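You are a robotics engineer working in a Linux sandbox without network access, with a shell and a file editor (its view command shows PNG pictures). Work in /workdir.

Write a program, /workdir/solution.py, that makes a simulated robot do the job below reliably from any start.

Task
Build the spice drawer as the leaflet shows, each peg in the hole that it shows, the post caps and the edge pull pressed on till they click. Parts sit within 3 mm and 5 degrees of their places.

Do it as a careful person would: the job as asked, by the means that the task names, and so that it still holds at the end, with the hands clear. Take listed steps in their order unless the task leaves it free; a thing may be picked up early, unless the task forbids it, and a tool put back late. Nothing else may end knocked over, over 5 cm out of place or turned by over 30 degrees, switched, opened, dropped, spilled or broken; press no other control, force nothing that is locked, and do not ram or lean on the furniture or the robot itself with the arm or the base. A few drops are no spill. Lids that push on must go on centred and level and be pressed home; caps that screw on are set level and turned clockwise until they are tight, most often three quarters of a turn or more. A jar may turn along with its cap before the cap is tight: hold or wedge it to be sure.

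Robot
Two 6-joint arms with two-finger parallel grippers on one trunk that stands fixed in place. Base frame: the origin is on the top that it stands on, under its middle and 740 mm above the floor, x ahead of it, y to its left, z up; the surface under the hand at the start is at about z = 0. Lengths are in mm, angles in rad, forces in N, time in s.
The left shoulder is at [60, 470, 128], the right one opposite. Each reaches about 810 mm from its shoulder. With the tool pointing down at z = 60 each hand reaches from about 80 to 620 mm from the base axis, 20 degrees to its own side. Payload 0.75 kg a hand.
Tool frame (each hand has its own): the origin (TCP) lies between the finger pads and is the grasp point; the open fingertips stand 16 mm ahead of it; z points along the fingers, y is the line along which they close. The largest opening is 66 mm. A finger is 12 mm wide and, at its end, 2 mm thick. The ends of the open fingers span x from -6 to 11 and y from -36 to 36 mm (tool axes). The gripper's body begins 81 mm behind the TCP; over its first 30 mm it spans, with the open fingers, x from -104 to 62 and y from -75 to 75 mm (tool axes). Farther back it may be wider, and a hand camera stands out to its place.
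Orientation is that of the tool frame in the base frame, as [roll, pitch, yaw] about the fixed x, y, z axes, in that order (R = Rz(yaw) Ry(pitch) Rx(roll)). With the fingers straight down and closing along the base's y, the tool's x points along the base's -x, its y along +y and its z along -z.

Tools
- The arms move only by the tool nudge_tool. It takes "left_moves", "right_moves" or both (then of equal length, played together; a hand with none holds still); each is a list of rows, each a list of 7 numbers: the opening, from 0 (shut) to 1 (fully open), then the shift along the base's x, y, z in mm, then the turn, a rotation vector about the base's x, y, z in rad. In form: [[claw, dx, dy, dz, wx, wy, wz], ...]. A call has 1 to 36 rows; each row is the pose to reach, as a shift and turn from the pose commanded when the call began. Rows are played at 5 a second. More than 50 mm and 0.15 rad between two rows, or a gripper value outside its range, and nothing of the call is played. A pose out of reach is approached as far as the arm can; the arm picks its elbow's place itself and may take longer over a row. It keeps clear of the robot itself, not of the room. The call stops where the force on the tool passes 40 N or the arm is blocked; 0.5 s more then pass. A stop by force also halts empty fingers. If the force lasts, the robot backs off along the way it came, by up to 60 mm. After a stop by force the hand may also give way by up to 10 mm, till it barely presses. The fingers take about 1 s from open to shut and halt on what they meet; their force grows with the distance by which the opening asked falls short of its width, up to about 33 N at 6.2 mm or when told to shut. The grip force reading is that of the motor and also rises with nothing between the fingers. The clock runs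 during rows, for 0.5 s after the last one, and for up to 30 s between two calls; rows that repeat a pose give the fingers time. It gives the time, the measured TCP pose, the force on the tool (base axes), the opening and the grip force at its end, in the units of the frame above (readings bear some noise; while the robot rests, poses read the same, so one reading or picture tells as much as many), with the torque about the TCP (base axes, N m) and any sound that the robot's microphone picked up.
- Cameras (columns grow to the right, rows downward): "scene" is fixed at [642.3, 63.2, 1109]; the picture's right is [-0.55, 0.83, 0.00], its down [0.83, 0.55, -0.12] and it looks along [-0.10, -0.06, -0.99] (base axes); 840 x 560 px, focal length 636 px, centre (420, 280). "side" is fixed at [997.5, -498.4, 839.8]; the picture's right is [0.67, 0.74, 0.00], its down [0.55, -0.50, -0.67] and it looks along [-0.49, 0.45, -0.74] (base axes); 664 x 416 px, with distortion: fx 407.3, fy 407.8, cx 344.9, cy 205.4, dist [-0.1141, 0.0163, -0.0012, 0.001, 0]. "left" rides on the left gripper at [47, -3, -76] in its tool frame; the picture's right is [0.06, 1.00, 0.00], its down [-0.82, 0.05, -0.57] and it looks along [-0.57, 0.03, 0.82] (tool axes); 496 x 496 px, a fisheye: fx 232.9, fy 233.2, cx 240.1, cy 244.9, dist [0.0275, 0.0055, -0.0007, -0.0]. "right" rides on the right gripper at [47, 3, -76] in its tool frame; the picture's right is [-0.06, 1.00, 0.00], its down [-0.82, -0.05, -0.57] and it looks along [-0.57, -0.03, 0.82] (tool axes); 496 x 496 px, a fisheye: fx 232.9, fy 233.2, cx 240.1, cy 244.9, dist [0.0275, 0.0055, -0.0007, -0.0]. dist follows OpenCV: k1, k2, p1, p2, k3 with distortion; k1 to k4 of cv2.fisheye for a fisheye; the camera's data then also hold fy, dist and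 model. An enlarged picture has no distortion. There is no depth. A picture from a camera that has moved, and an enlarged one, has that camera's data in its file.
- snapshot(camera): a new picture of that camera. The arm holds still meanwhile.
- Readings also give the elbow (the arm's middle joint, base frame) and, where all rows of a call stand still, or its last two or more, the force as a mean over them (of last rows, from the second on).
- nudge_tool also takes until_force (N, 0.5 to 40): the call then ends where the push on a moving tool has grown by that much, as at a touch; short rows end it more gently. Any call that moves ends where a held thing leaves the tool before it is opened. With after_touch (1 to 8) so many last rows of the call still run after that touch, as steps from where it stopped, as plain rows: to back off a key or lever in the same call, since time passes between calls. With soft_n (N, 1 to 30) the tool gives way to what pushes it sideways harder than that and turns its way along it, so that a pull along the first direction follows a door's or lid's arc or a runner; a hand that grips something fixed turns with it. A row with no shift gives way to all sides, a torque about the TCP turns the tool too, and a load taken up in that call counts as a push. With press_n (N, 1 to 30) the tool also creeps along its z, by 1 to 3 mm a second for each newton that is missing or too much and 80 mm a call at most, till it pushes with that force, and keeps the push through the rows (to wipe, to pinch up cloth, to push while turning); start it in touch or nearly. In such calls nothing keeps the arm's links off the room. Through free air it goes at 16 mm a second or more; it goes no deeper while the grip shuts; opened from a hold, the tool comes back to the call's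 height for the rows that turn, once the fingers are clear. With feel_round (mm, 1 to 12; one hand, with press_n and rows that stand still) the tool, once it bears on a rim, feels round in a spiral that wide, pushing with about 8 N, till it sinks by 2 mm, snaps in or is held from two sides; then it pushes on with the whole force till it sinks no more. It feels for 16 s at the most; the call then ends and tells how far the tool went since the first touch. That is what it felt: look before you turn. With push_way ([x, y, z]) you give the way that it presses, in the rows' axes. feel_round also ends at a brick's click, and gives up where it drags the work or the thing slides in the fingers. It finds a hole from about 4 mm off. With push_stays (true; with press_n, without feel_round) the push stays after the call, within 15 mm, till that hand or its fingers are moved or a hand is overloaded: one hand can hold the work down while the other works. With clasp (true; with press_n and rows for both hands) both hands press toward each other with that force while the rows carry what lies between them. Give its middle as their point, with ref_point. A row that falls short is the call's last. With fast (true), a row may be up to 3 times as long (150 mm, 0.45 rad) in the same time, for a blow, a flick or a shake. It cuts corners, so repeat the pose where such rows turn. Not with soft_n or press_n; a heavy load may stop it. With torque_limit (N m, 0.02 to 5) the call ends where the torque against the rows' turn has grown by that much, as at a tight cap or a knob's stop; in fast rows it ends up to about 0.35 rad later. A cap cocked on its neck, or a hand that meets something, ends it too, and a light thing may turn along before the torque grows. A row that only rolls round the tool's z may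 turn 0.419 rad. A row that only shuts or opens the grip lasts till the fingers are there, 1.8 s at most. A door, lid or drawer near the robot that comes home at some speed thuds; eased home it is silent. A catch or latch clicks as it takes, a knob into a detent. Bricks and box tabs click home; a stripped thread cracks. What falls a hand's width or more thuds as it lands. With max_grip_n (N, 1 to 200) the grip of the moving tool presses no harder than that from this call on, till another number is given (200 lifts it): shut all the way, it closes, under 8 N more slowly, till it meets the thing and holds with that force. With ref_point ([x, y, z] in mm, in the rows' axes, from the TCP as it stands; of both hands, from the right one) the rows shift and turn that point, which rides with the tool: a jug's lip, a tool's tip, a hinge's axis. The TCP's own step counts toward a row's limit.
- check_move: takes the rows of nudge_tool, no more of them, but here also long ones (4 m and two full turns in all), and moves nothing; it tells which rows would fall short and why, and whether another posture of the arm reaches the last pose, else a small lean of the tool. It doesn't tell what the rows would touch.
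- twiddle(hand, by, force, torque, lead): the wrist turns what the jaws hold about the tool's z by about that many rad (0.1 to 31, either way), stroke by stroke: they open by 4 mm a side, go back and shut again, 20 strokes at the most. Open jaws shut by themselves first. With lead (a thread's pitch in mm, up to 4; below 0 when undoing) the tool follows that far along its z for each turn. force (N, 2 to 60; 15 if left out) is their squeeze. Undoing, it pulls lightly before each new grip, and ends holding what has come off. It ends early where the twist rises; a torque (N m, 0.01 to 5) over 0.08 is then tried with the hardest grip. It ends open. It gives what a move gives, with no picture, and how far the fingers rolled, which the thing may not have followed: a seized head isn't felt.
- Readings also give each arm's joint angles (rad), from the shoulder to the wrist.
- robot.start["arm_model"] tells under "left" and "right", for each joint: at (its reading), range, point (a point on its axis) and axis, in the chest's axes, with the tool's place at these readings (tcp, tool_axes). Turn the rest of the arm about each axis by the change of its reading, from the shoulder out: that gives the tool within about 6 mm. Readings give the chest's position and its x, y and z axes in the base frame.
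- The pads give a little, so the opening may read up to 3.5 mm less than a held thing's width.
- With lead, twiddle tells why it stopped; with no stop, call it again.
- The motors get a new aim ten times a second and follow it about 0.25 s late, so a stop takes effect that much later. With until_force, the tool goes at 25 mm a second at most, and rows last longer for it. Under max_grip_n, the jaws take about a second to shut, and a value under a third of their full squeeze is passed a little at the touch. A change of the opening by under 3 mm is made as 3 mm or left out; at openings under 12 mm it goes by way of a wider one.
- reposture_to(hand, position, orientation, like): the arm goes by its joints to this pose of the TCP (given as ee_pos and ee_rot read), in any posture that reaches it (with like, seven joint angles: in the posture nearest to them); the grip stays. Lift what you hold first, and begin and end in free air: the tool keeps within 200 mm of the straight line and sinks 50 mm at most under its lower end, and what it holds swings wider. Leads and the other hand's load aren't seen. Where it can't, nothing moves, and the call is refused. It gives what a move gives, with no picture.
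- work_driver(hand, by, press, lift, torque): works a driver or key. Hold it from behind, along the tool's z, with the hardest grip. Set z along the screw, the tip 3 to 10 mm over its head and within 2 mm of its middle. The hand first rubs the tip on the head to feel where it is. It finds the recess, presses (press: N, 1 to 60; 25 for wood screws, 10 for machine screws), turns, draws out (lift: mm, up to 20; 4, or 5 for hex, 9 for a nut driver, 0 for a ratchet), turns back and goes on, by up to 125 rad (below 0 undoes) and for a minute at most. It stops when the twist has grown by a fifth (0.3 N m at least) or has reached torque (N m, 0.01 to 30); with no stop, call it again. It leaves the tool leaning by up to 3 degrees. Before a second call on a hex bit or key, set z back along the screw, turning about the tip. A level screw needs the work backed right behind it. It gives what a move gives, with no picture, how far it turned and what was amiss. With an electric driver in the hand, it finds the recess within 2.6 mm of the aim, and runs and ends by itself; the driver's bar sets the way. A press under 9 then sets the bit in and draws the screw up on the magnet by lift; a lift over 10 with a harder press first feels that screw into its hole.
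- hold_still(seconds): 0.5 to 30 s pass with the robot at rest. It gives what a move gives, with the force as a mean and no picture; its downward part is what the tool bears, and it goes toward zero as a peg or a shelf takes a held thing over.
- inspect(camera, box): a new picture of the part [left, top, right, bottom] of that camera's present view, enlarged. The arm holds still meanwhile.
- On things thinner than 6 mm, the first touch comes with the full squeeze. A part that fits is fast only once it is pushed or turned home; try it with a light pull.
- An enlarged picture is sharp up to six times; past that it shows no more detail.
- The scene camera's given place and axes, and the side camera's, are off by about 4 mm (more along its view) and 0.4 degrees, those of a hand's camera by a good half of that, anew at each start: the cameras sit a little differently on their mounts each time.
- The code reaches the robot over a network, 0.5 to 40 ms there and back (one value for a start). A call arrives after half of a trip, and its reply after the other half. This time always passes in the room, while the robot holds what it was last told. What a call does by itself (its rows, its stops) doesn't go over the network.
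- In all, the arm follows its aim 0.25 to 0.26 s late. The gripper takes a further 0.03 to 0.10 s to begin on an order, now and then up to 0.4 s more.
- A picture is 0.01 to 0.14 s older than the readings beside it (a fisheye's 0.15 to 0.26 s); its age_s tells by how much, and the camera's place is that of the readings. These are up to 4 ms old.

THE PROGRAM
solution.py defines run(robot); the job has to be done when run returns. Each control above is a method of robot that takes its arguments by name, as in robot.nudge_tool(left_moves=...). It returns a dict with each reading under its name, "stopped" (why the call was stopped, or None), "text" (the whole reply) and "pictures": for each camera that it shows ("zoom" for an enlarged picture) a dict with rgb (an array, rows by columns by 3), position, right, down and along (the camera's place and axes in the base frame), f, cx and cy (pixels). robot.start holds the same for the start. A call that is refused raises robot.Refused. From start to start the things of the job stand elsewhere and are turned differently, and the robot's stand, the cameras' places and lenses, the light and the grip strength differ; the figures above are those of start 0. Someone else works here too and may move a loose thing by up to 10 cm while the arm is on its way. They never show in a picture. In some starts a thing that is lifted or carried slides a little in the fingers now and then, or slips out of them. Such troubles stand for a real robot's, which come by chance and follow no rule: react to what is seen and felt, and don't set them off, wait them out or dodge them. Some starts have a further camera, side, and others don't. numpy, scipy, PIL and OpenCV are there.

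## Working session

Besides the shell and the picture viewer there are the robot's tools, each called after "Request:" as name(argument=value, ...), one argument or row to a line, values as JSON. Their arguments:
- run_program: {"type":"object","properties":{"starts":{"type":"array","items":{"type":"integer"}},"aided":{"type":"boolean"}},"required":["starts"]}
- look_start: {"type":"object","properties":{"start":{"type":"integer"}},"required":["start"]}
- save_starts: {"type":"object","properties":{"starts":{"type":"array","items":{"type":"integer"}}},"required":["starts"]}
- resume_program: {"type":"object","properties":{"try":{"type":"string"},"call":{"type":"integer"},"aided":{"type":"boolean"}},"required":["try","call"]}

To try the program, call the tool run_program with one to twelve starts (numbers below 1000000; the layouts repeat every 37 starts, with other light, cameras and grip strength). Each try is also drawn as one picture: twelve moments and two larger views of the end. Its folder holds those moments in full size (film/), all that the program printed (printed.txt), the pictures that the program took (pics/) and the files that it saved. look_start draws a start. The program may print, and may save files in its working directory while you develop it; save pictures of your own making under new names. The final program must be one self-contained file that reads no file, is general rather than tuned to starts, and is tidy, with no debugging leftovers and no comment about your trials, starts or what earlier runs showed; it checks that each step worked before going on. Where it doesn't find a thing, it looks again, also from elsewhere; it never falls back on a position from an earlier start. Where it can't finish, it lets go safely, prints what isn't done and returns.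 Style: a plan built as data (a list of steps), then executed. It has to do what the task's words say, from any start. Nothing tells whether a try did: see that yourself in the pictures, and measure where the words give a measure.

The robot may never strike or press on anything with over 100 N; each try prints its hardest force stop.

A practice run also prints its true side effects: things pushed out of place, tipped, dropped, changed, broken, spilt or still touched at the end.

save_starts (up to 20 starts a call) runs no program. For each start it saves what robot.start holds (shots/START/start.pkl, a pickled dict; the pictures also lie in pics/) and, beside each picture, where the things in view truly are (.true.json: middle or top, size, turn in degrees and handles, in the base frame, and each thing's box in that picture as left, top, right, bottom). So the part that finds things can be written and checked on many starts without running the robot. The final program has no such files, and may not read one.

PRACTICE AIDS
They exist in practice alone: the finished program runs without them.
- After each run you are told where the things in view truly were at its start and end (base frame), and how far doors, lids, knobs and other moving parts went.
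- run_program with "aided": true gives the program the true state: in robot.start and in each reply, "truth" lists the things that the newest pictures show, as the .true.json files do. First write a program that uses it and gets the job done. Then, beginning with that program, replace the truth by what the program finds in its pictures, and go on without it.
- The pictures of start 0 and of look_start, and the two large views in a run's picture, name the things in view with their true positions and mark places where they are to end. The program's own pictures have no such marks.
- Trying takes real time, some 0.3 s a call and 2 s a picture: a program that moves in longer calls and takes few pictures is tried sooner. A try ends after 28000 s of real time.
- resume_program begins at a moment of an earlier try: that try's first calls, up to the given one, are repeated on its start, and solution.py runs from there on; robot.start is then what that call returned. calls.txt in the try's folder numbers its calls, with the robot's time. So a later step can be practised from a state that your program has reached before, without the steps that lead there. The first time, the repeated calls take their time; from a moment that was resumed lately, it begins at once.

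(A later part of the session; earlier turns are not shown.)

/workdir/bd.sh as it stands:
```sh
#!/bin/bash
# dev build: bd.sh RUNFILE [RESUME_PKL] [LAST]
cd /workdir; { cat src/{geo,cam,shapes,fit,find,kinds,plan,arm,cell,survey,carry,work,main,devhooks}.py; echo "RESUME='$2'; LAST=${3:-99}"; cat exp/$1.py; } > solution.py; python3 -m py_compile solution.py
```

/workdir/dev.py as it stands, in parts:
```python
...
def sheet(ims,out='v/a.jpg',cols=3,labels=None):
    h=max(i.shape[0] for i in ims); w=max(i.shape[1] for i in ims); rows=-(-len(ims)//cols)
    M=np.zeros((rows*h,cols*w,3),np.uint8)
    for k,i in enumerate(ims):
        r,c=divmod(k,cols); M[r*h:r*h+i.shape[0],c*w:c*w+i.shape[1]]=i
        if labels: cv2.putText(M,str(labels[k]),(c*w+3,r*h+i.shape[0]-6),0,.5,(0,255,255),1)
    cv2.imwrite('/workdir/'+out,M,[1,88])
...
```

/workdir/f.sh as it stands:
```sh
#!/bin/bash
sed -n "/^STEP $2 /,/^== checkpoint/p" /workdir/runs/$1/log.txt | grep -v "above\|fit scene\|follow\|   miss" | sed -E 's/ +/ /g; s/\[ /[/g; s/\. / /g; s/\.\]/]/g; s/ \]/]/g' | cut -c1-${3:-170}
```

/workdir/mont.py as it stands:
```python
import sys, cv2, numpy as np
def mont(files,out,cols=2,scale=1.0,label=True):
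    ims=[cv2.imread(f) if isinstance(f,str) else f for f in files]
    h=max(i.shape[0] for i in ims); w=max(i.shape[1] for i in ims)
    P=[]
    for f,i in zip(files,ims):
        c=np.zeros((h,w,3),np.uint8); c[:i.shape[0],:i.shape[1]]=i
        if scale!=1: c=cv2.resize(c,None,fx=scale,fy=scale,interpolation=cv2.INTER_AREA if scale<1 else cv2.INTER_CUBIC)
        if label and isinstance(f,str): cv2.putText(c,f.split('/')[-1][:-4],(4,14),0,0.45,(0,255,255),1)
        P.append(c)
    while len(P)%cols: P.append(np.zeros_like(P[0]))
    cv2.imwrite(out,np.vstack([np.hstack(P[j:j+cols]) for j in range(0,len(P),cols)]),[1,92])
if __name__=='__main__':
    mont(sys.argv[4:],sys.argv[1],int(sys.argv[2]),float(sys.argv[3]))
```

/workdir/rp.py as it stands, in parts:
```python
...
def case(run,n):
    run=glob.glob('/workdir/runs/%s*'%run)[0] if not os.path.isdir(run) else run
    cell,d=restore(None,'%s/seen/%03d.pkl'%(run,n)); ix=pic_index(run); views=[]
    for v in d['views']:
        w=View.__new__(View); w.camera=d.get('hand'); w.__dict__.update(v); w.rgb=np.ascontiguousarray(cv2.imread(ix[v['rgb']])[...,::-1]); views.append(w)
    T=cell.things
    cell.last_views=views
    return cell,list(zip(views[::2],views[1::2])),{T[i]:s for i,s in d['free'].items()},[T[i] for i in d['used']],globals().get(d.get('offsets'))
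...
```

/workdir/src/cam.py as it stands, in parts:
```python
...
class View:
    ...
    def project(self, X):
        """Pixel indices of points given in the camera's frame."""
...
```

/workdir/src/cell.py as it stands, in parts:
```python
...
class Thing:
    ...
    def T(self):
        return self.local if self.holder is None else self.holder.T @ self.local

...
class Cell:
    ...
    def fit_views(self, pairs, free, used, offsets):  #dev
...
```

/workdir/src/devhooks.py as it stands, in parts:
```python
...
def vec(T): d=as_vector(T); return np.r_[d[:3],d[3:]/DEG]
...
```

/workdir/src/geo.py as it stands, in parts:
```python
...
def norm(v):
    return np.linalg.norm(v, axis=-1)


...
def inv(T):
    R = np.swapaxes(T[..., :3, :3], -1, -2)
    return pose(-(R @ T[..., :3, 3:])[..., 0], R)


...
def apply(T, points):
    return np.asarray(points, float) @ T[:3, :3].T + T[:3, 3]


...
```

```bash
cd /workdir && for s in 16 17 18 19 20; do ./f.sh 037_start52 $s 130 | grep -v "^ *#.*hand [lr] [a-z][a-z]" | cut -c1-130; done
```

```text
STEP 16 the cap at (108, -128) on the drawer bottom
 route 7.6 [506 298.5 27.1] [('l', array([-12.8, 0 , 11.9]), 'h-0 p0.13 r0'), ('r', array([19.9, 0 , 2.8]), 'h180 p1.44 r0')]
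 closed l 27.5 off [0.8 0.2 -2 -0.1 0 -0.2] F 33.4
 closed r 27.5 off [0.2 -0.3 0.1 -0.1 0.1 -0.2] F 32.8
 watch 4.3 [-192.6 110.5 165.3] y [-1 0 -0]
 #100 hand r l cap 0.81/389 [-0.7 -0.1 -0.3 0.1 -1.2 -0] camr [1.2 -1.4 0.6 0.2 -0.1 -0.1] caml [0.1 1.7 0.9 0.4 0.2 0.2]
 look [-1.1 2 46.1] tilt [-0 1.2 -0.4] F [-3.5 -0.3 0.2] call 1196
 #101 hand r l cap 0.77/464 [1.5 -0.1 0.7 0.2 0.7 -0.1] camr [0.6 -0.2 -1.5 -0.4 -0.1 -0.2] caml [-0.6 1.1 0.1 0.2 -0 -0]
 look [-1.2 1.6 23.1] tilt [-3.2 3.2 -0.4] F [-0.6 0.7 1.4] call 1201
 near [2.9 3.5 13.8] tilt [-7.1 7 0.2] F [-4 0.3 1.7] call 1202
 down [3.4 3.1 8.9] tilt [-7.2 7.3 -0.2] F [-0.5 -0.5 3.1] call 1203
 drawn [-2.1 -1.9 9.3] tilt [-6.9 7.5 0] F [4.8 -3.7 0.4] call 1204
 level [-2.5 -2.8 6] tilt [0.9 -1 -0.5] F [7.2 -1.3 -1.2] call 1205
 back [-0.4 -0.9 2.4] tilt [-0.3 -0.2 -0.1] F [-3 0 2.3] call 1206
 force 4 [-0.7 0.8 2.2] tilt [-0.1 0.4 -0.2] F [-4 -1.1 7.4] call 1207
 force 8 [-0.6 0.7 2] tilt [0.1 0.4 -0.5] F [-0.2 0.2 10.7] call 1208
 force 12 [-0.5 0.7 1.9] tilt [0.1 0.2 -0.7] F [-1.3 0.4 14.2] call 1209
 force 16 [-0.5 0.8 1.7] tilt [0.4 -0.4 -1.2] F [-2 0.1 16.4] call 1210
 force 20 [-0.8 0.3 0.5] tilt [0.4 -0.8 -1.3] F [-3.3 -0.7 19.4] call 1211
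 force 24 [-0.6 0.4 0.3] tilt [0.5 -1.2 -1.5] F [-3.7 -2.3 23.5] call 1212
 force 28 [-0.4 0.5 0.1] tilt [0.5 -1.3 -1.7] F [-4.1 -1.3 28.7] call 1213
 #102 hand r l drawer 0.93/37 cap 0.67/485 [-0.2 0.1 0.1 0.6 -1.2 -0] camr [-2 0.5 -0.1 0.3 0.8 0.6] caml [-0.3 -1.1 -0.1 -0.1 0.1
 look [0.2 -0.1 2] tilt [0 -0.7 -1.1] F [0.7 0.5 -0.2] call 1218
 #103 hand r l drawer 0.88/84 cap 0.69/424 [0.1 0.3 0.6 -0.7 1.1 -0.6] camr [0.2 -0.7 1.6 -0.1 -0.2 0.2] caml [0 0.4 0.3 0.1 0.1 0
 seat cap 0.69/424 [0.1 0.3 0.6 -0.7 1.1 -0.6]
== checkpoint 17 call 1227 robot time 1725.0 real 2406 cpu 248
STEP 17 the cap at (108, 128) on the drawer bottom
 route 4.1 [506 244.9 27.1] [('l', array([0 , 6.8, 9.7]), 'h-90 p0.92 r0')]
 closed l 27.5 off [0.6 -0.8 -1 0.2 0.2 -0.1] F 33.1
 watch 5.7 [-3.9 -275.6 58.2] y [0 1 -0]
 #108 hand l r drawer 0.84/10 cap 0.66/336 [-2.2 0 0.1 0.1 -2 -0.2] caml [0.6 0.4 -1.5 -0.1 0 -0.1] camr [1 -1.8 -0.2 -0.3 -0.1 -0
 look [-0.1 2.6 47.7] tilt [-2.2 -0.3 0.1] F [0.1 -0.6 1.8] call 1248
 #109 hand l r drawer 0.87/28 cap 0.61/406 [0.1 -0.1 -0 0.2 -0.1 -0.1] caml [0.3 -0 -0.1 -0.1 0.1 0] camr [-0.2 -0.3 0.6 0 0 0.1]
 look [0.1 -0.6 23.6] tilt [2.9 3.4 0.1] F [0.5 -0.7 0.6] call 1253
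 near [2.9 -2.9 10.4] tilt [7.1 7 0.1] F [0.7 0.6 0.4] call 1254
 down [4.4 -4.1 8.6] tilt [6.8 7 0.2] F [1.3 -2.6 2.5] call 1255
 drawn [-1.4 1.3 9.4] tilt [6.7 6.8 -0.2] F [0.8 4.8 0.3] call 1256
 level [-1.7 1.9 5.2] tilt [-1.4 -1.5 0] F [3.3 3.3 0.6] call 1257
 back [-0.7 -0.4 2.4] tilt [-0.2 -0.2 -0.3] F [2 -3.8 2.9] call 1258
 force 4 [-0.2 -0.4 2.4] tilt [-0.2 -0.1 -0.1] F [0.4 -1 5.7] call 1259
 force 8 [0.6 -0.5 2.3] tilt [-0.3 -0.3 0.1] F [1.3 -2.4 9.2] call 1260
 force 12 [0.8 0.3 1.3] tilt [-0.4 -0.3 0.3] F [3.6 -4.7 11.6] call 1261
 force 16 [0.5 0.3 1.4] tilt [-0.3 -0.6 0.3] F [1.2 -0.9 14.8] call 1262
 force 20 [0.5 0.3 1.5] tilt [-0.2 -0.7 0.3] F [-0.1 0.8 18.1] call 1263
 force 24 [0.4 0.2 1.5] tilt [-0.2 -0.8 0.5] F [0 -0.1 24.4] call 1264
 force 28 [0.5 0.3 1.5] tilt [-0.1 -0.8 0.6] F [0.4 -1 25.4] call 1265
 force 32 [0.7 0.4 1.6] tilt [-0.2 -0.9 0.5] F [2.2 -2.5 28.2] call 1266
 #110 hand l r drawer 0.85/74 cap 0.69/483 [-1.3 -0.1 0.7 -0 -1 -0.2] caml [0.7 -2.1 0.9 0.2 -0.4 -0.1] camr [-0.3 0.8 1 0.3 -0 0]
 look [0.1 0.4 1.3] tilt [-1 -0.6 0.1] F [-2.2 2.9 -1.5] call 1271
 #111 hand l r drawer 0.86/91 cap 0.72/403 [0 -0.2 1 -0.7 -1.2 0.7] caml [-1.3 1.8 -0.2 0 0.3 0.2] camr [0.3 0.3 0.2 -0 0.1 -0.1]
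 seat cap 0.72/403 [0 -0.2 1 -0.7 -1.2 0.7]
== checkpoint 18 call 1280 robot time 1811.0 real 2554 cpu 264
STEP 18 the cap at (-108, -128) on the drawer bottom
 route 8.2 [505.7 137.4 27.1] [('l', array([-13.6, 0 , 11.8]), 'h-0 p0.26 r1'), ('r', array([21.2, -0 , 5]), 'h180 p1.05 r0')]
 closed l 27.5 off [-0.4 0.5 -1.8 -0.1 -0.1 0.2] F 33.5
 closed r 27.5 off [2 0.1 0.3 -0.1 0.1 0] F 33.2
 watch 4.7 [-54.4 94.7 126] y [-1 0 -0]
 #118 hand r l drawer 0.81/171 cap 0.78/495 [-1 -0.3 0.3 0.3 1.9 -0.4] camr [0.8 0 0.2 0.2 -0.1 0] caml [1.5 0.9 -0.1 0.4 -0.1 -0.
 look [0.7 -0.7 45.9] tilt [-0.5 -2.1 -0.4] F [0.2 0 0.8] call 1317
 #119 hand r l drawer 0.85/219 cap 0.73/579 [0.6 -0.1 0.1 0 0.7 -0.2] camr [0.7 -0.4 -0.7 -0.1 -0 -0] caml [-0.3 0.2 0 -0 0 0]
 look [-0.2 -0.9 22.2] tilt [3.4 2.8 -0] F [0.4 -0.2 2.5] call 1322
 near [3.3 -4.5 13.7] tilt [6.9 7.1 -0.1] F [0.6 0.2 1.4] call 1323
 down [2.7 -2.7 8.6] tilt [7.3 7.5 -0.3] F [-0.1 -0.6 4.5] call 1324
 drawn [-1.6 2.3 6.6] tilt [6.9 6.8 -0] F [-4.7 -3.2 2.2] call 1325
 level [-1.9 2.3 5.2] tilt [-1.2 -1.5 -0.1] F [-2.3 -3 -0.5] call 1326
 back [0.9 0.3 1.7] tilt [-0.4 -0.4 -0.1] F [0.2 0.7 1.6] call 1327
 force 4 [-0 1.7 1.6] tilt [0.3 0.4 -0.5] F [-0.4 -0.6 9.5] call 1328
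 force 8 [0.6 1 1.5] tilt [0.6 -0.1 -0.9] F [1.4 1.2 9.5] call 1329
 force 12 [0.2 0.7 0.7] tilt [0.5 -0.5 -1.2] F [-0.8 -1.3 13.8] call 1330
 force 16 [0.1 0.6 0.6] tilt [0.7 -0.7 -1.3] F [-1.5 -0.7 19.7] call 1331
 force 20 [-0.1 1 0.4] tilt [0.9 -0.8 -1.4] F [-1.6 -2 25.6] call 1332
 force 24 [-0.3 1.3 0.3] tilt [1 -1.1 -1.7] F [-3.3 -2.5 28.7] call 1333
 #120 hand r l drawer 0.84/293 cap 0.76/621 [-2.2 0 0.3 0.7 -3 0.2] camr [0.3 0.5 1.5 0.4 0.3 -0] caml [0 -2.9 -0 -0.4 -0.1 0.1]
 look [-0.1 0.2 1.3] tilt [0.4 1.4 -1.1] F [-2.5 -2.2 2.7] call 1338
 #121 hand r l drawer 0.85/343 cap 0.74/544 [0 0.2 1.2 -0.8 1 -0.3] camr [0.4 -1.3 0 -0.3 -0.5 -0.1] caml [0.1 0.7 -0.3 0.1 -0 0]
 seat cap 0.74/544 [0 0.2 1.2 -0.8 1 -0.3]
== checkpoint 19 call 1347 robot time 1938.6 real 2737 cpu 284
STEP 19 the cap at (-108, 128) on the drawer bottom
 route 3.8 [505.8 191.2 27.1] [('l', array([4.4, -0 , 11.8]), 'h-0 p0.26 r0')]
 closed l 27.5 off [0.9 -2.2 -1.3 0.2 0.2 0.2] F 33.2
 watch 4.3 [52.4 -210.5 45.7] y [0 1 -0]
 #126 hand l r drawer 0.84/353 cap 0.81/489 [-0.1 -0 1.3 -0.3 -0.5 -0] caml [-0.4 -0.6 0.2 0.1 0.1 -0.1] camr [0.5 -0.3 -0.4 0 -0.
 look [-1 -0.6 51.2] tilt [-0.7 -0.5 0.2] F [0.1 -0.4 -1.8] call 1367
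 #127 hand l r drawer 0.89/279 cap 0.79/555 [-0 0.1 0 -0.1 0.1 0.1] caml [-0 0.3 -0.1 0.2 0.1 0.2] camr [0 -0.1 -0.1 -0.1 -0 -0]
 look [-0.8 -0.1 23.3] tilt [-3.3 -3.2 -0] F [3 -4 0.7] call 1372
 near [-3.9 2 14.7] tilt [-7.2 -7.2 -0.2] F [3.3 -3.8 0.7] call 1373
 down [-3.3 4.2 8.9] tilt [-7.1 -7.2 -0] F [0 -0.4 0.9] call 1374
 drawn [2 -2 7.7] tilt [-6.9 -6.8 0] F [-4.7 6 0.6] call 1375
 level [2.3 -2.6 5.1] tilt [1.4 1.5 0.1] F [-4.3 6 -1.9] call 1376
 back [-0 1 2.2] tilt [0.1 -0 -0] F [2.2 -4.6 0.8] call 1377
 force 4 [-0.2 0.7 1.9] tilt [-0.1 -0.2 -0.1] F [-0.7 -1 3.9] call 1378
 force 8 [-0 0.4 1.9] tilt [0.3 -0 0] F [-0.5 2 3.8] call 1379
 force 12 [0.2 0.1 1.9] tilt [0.2 -0.1 0] F [-1.7 2.5 10.3] call 1380
 force 16 [0.3 -0.6 1.9] tilt [0.2 -0.2 -0] F [-0.1 0.8 14.3] call 1381
 force 20 [0.2 -0.2 1.8] tilt [0 -0.5 -0.2] F [-0.2 -0.2 16.8] call 1382
 force 24 [-0 0.2 0.9] tilt [0 -0.5 -0.1] F [0.5 -0.5 18.9] call 1383
 force 28 [-0 0.2 0.9] tilt [0 -0.5 -0.1] F [2.5 -1.9 21.2] call 1384
 force 32 [-0 0.2 0.9] tilt [0.1 -0.5 -0] F [0.3 -0.2 26] call 1385
 force 36 [0.2 0.1 0.8] tilt [0.1 -0.5 -0] F [2.3 -3.8 31.6] call 1386
 #128 hand l r drawer 0.70/288 cap 0.75/484 [0.5 0.3 -0.6 0.2 0.4 0.4] caml [0.3 0.2 -0.9 0 -0.1 -0.1] camr [-0.1 1.1 0.8 0.3 -0 0
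 look [-0 0.3 0.9] tilt [-0.1 -0.2 0.3] F [0.4 -1 -0.8] call 1391
 #129 hand l r drawer 0.90/367 cap 0.79/471 [0.1 -0.1 0.9 0.4 1 0.4] caml [-0 -1.4 1 -0.4 -0 -0.1] camr [-0.2 0.1 0 0.1 0.1 0]
 seat cap 0.79/471 [0.1 -0.1 0.9 0.4 1 0.4]
== checkpoint 20 call 1400 robot time 2019.6 real 2872 cpu 302
STEP 20 the edge pull at (108, 0) on the drawer bottom
 route 5.3 [571.6 218.2 36.2] [('l', array([9.1, 12.8, 5.7]), 'h-90 p0.92 r0'), ('r', array([9.1, -35.7, 4.8]), 'h90 p0.65 r1')]
 closed l 40.6 off [-1.3 0.3 -0.8 0.1 0.1 -0] F 32.8
 closed r 40.6 off [-1.1 -0.3 -0.6 0.2 -0.1 0.2] F 32.8
 watch 2.7 [-192 48.1 88.4] y [1 -0 0]
 #136 hand r l drawer 0.74/182 edge 0.77/1762 [0.6 0.1 -1.7 -0.8 0.5 0] camr [0.3 -0.5 1 -0.1 0.1 -0.1] caml [0.6 -0.6 -0 0.1 0.1 
 look [2.3 -2.1 46.6] tilt [0.4 0.7 0.2] F [-3.3 -1.5 0.3] call 1435
 #137 hand r l drawer 0.70/243 edge 0.76/1577 [0.2 0 -0.4 -0.1 0.3 0] camr [0.3 -0.9 -0.6 -0.2 -0.1 0] caml [0.2 0.5 0.1 0.1 -0.2 
 look [0.2 4.1 23.9] tilt [3.8 2.8 0.1] F [-0.1 0.4 1.1] call 1440
 near [4.5 4.6 15.4] tilt [3.8 4.7 0] F [-4.6 -1.7 0.2] call 1441
 down [4.4 4.6 8.8] tilt [4.3 5.1 -0.1] F [-2 -0.3 2.2] call 1442
 drawn [-1.3 5.7 8.5] tilt [4 4.7 -0.5] F [11.5 3.8 0.3] call 1443
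 level [-1.7 4.6 8.3] tilt [4 -0.8 0] F [12.6 4.5 0.1] call 1444
 back [-0.9 4.4 1.1] tilt [3.7 0.4 0.1] F [-5.1 -1.2 0.7] call 1445
 sunk [0.1 3.8 -0.5] tilt [4.1 0.2 -0.2] F [0.2 -0.5 6.2] call 1446
 #138 hand r l drawer 0.78/286 edge 0.80/1469 [-0.2 -0 -0.3 -0.1 0.3 0.1] camr [0.9 -0.2 -0.2 -0.3 -0.3 0.1] caml [0.1 0.3 1 0.3 0
 look [0.5 3.7 -0.6] tilt [4.1 0.6 -0.2] F [0.2 -0.5 6.2] call 1450
 slid [-0.4 -1.1 0.4] tilt [4.4 0 -0.1] F [3.2 5.8 0.6] call 1451
 flat [0.7 -1.6 0.6] tilt [0.4 -0.1 -0.3] F [-3.2 -1.1 3.3] call 1452
 #139 hand r l drawer 0.80/211 edge 0.79/1433 [0 -0 0.4 -0.2 -0 -0] camr [-0.3 -0.8 0.6 -0.1 0 -0] caml [0.4 0.1 0.4 0.1 0 -0]
 look [0.4 -0.9 0.4] tilt [0.2 0.1 -0.3] F [-3.2 -1.1 3.3] call 1456
 force 4 [0.8 -0.5 0.5] tilt [0.1 0.1 -0.2] F [-1.5 -1.5 2.7] call 1457
 force 8 [0.5 -0.1 0.4] tilt [0.1 0.3 -0.3] F [0.7 -0.3 8.4] call 1458
 force 12 [0.2 -0.2 0.2] tilt [0.2 0 -0.4] F [5.1 1.5 11.7] call 1459
 force 16 [-0.6 -0.8 -0.4] tilt [0.2 0 -0.2] F [2.2 0.4 14.2] call 1460
 force 20 [0.7 -0.2 -1.2] tilt [-0 0.1 -0] F [1.2 -0.7 19.3] call 1461
 force 24 [0.5 -0.3 -1.2] tilt [-0 0 -0] F [4.4 1.8 22] call 1462
 force 28 [0.2 -0.3 -1.2] tilt [-0 -0.1 -0] F [4.6 3 22.4] call 1463
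 force 32 [0.1 -0.4 -1.1] tilt [-0 -0.1 -0] F [9.7 3.9 30.2] call 1464
 #140 hand r l drawer 0.68/216 edge 0.82/1563 [-0 0 0.2 0.3 -0.1 -0.1] camr [0.4 0.8 0.1 0.2 -0 -0.1] caml [-0.1 -0.6 -0.6 -0.3 0.
 look [0.4 -0.5 -0.4] tilt [0.2 -0.5 0] F [3.3 1.2 2] call 1469
 #141 hand r l drawer 0.73/199 edge 0.81/1386 [-0.1 -0.2 -0 -0.1 -0.3 -0.2] camr [-0.7 0.7 -0.1 0.3 0.3 -0.1] caml [0.3 0.3 0.2 0 
 seat edge pull 0.81/1386 [-0.1 -0.2 -0 -0.1 -0.3 -0.2]
== checkpoint 21 call 1478 robot time 2142.1 real 3079 cpu 331
```

```bash
cd /workdir && cat > /tmp/t2.py <<'EOF'
from rp import *
from dev import sheet
ims=[]
for n in (127,129,111,121):
    cell,pairs,free,used,off=case('037_start52',n)
    v=pairs[1][1]; part=list(free)[0]
    b=cell.fit_views(pairs,free,used,off)
    cam=b[v.camera].T; T=b[part].placed
    uv=v.project(apply(inv(cam)@T,(0,0,-4))).astype(int); r=int(v.f*32/norm(cam[:3,3]-T[:3,3]))
    im=np.pad(v.rgb[...,::-1],((r,r),(r,r),(0,0)))[uv[1]:uv[1]+2*r,uv[0]:uv[0]+2*r]
    im=cv2.resize((255*(im/255.)**.6).astype(np.uint8),(700,700),interpolation=cv2.INTER_CUBIC)
    ims.append(im); print(n,vec(inv(cell.board.T)@T))
sheet(ims,cols=2)
EOF
./py /tmp/t2.py
```

```text
127 [-109.27  128.37  103.24   -3.33   -3.22   -0.04]
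129 [-107.9   127.93   80.94    0.41    1.03    0.42]
111 [108.17 128.02  80.99   0.32  -1.5   90.71]
121 [-107.84 -128.05   81.17    0.19    1.39  -90.29]
```

View /workdir/v/a.jpg

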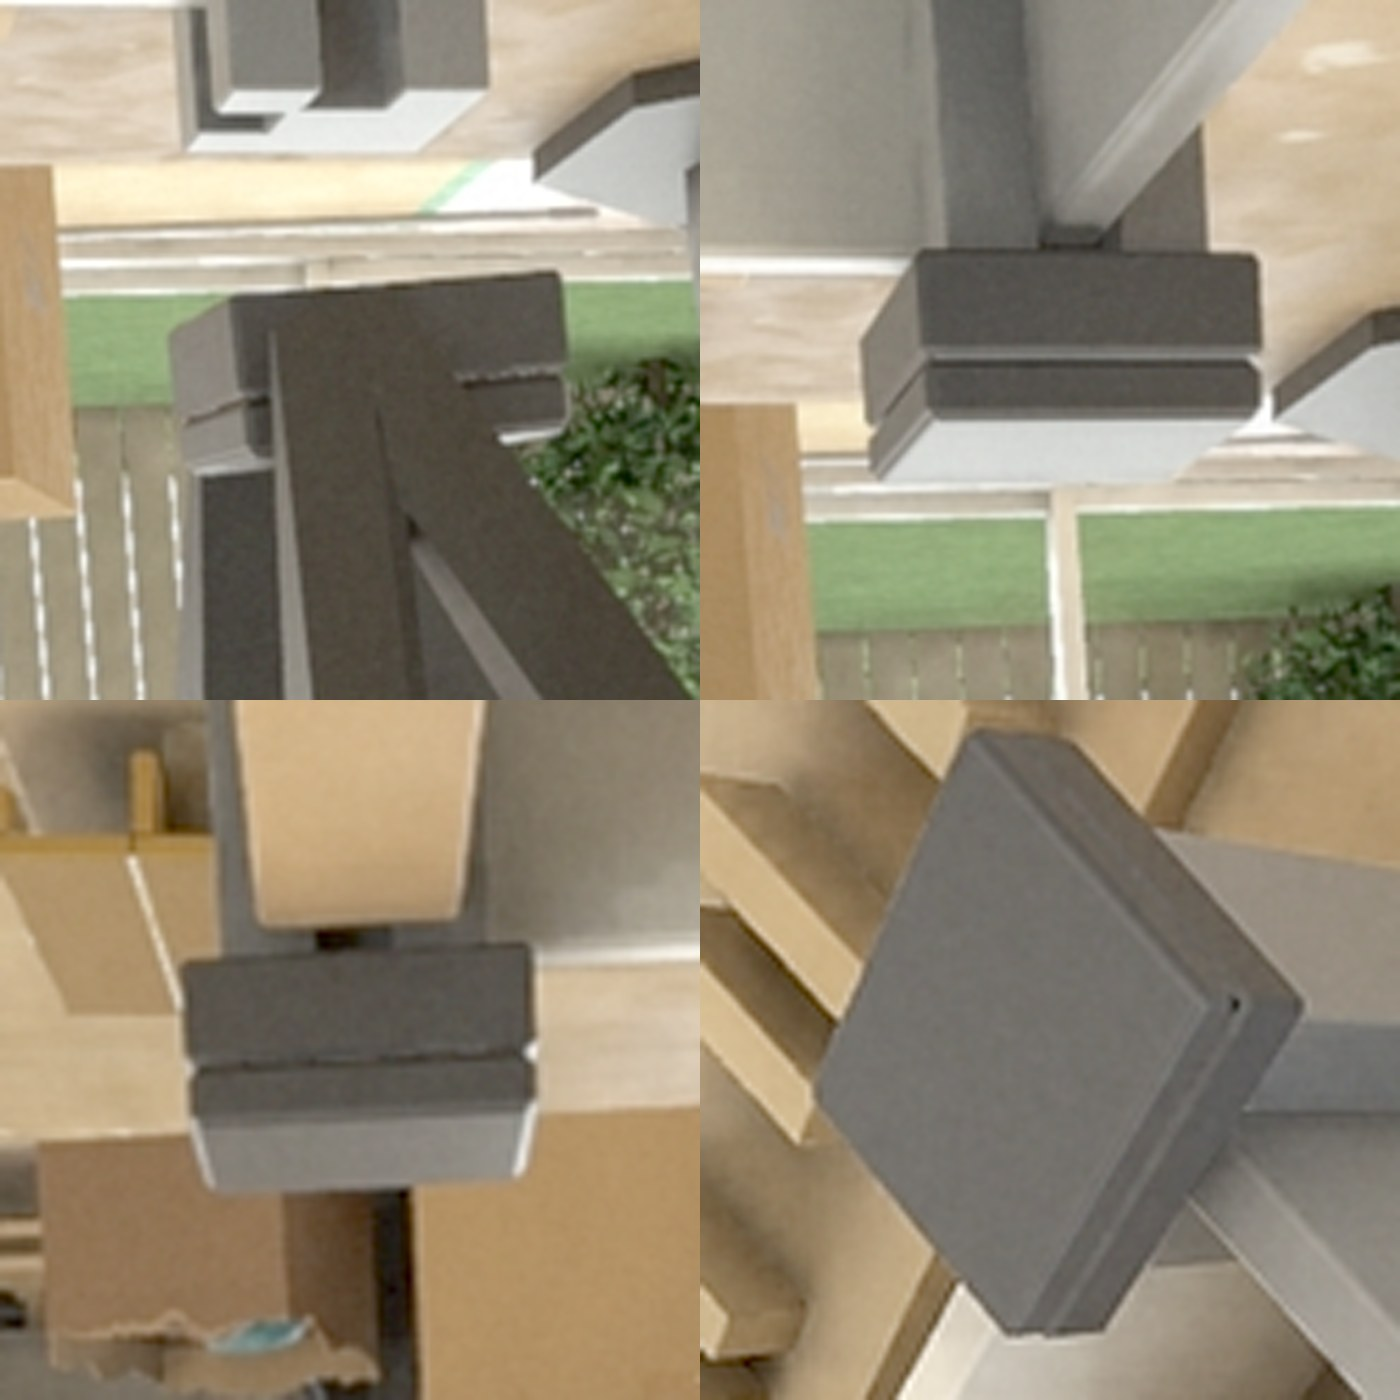

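```bash
cd /workdir && cp -r src src_037 && ./bd.sh run "" 99
```

```text
(no output)
```

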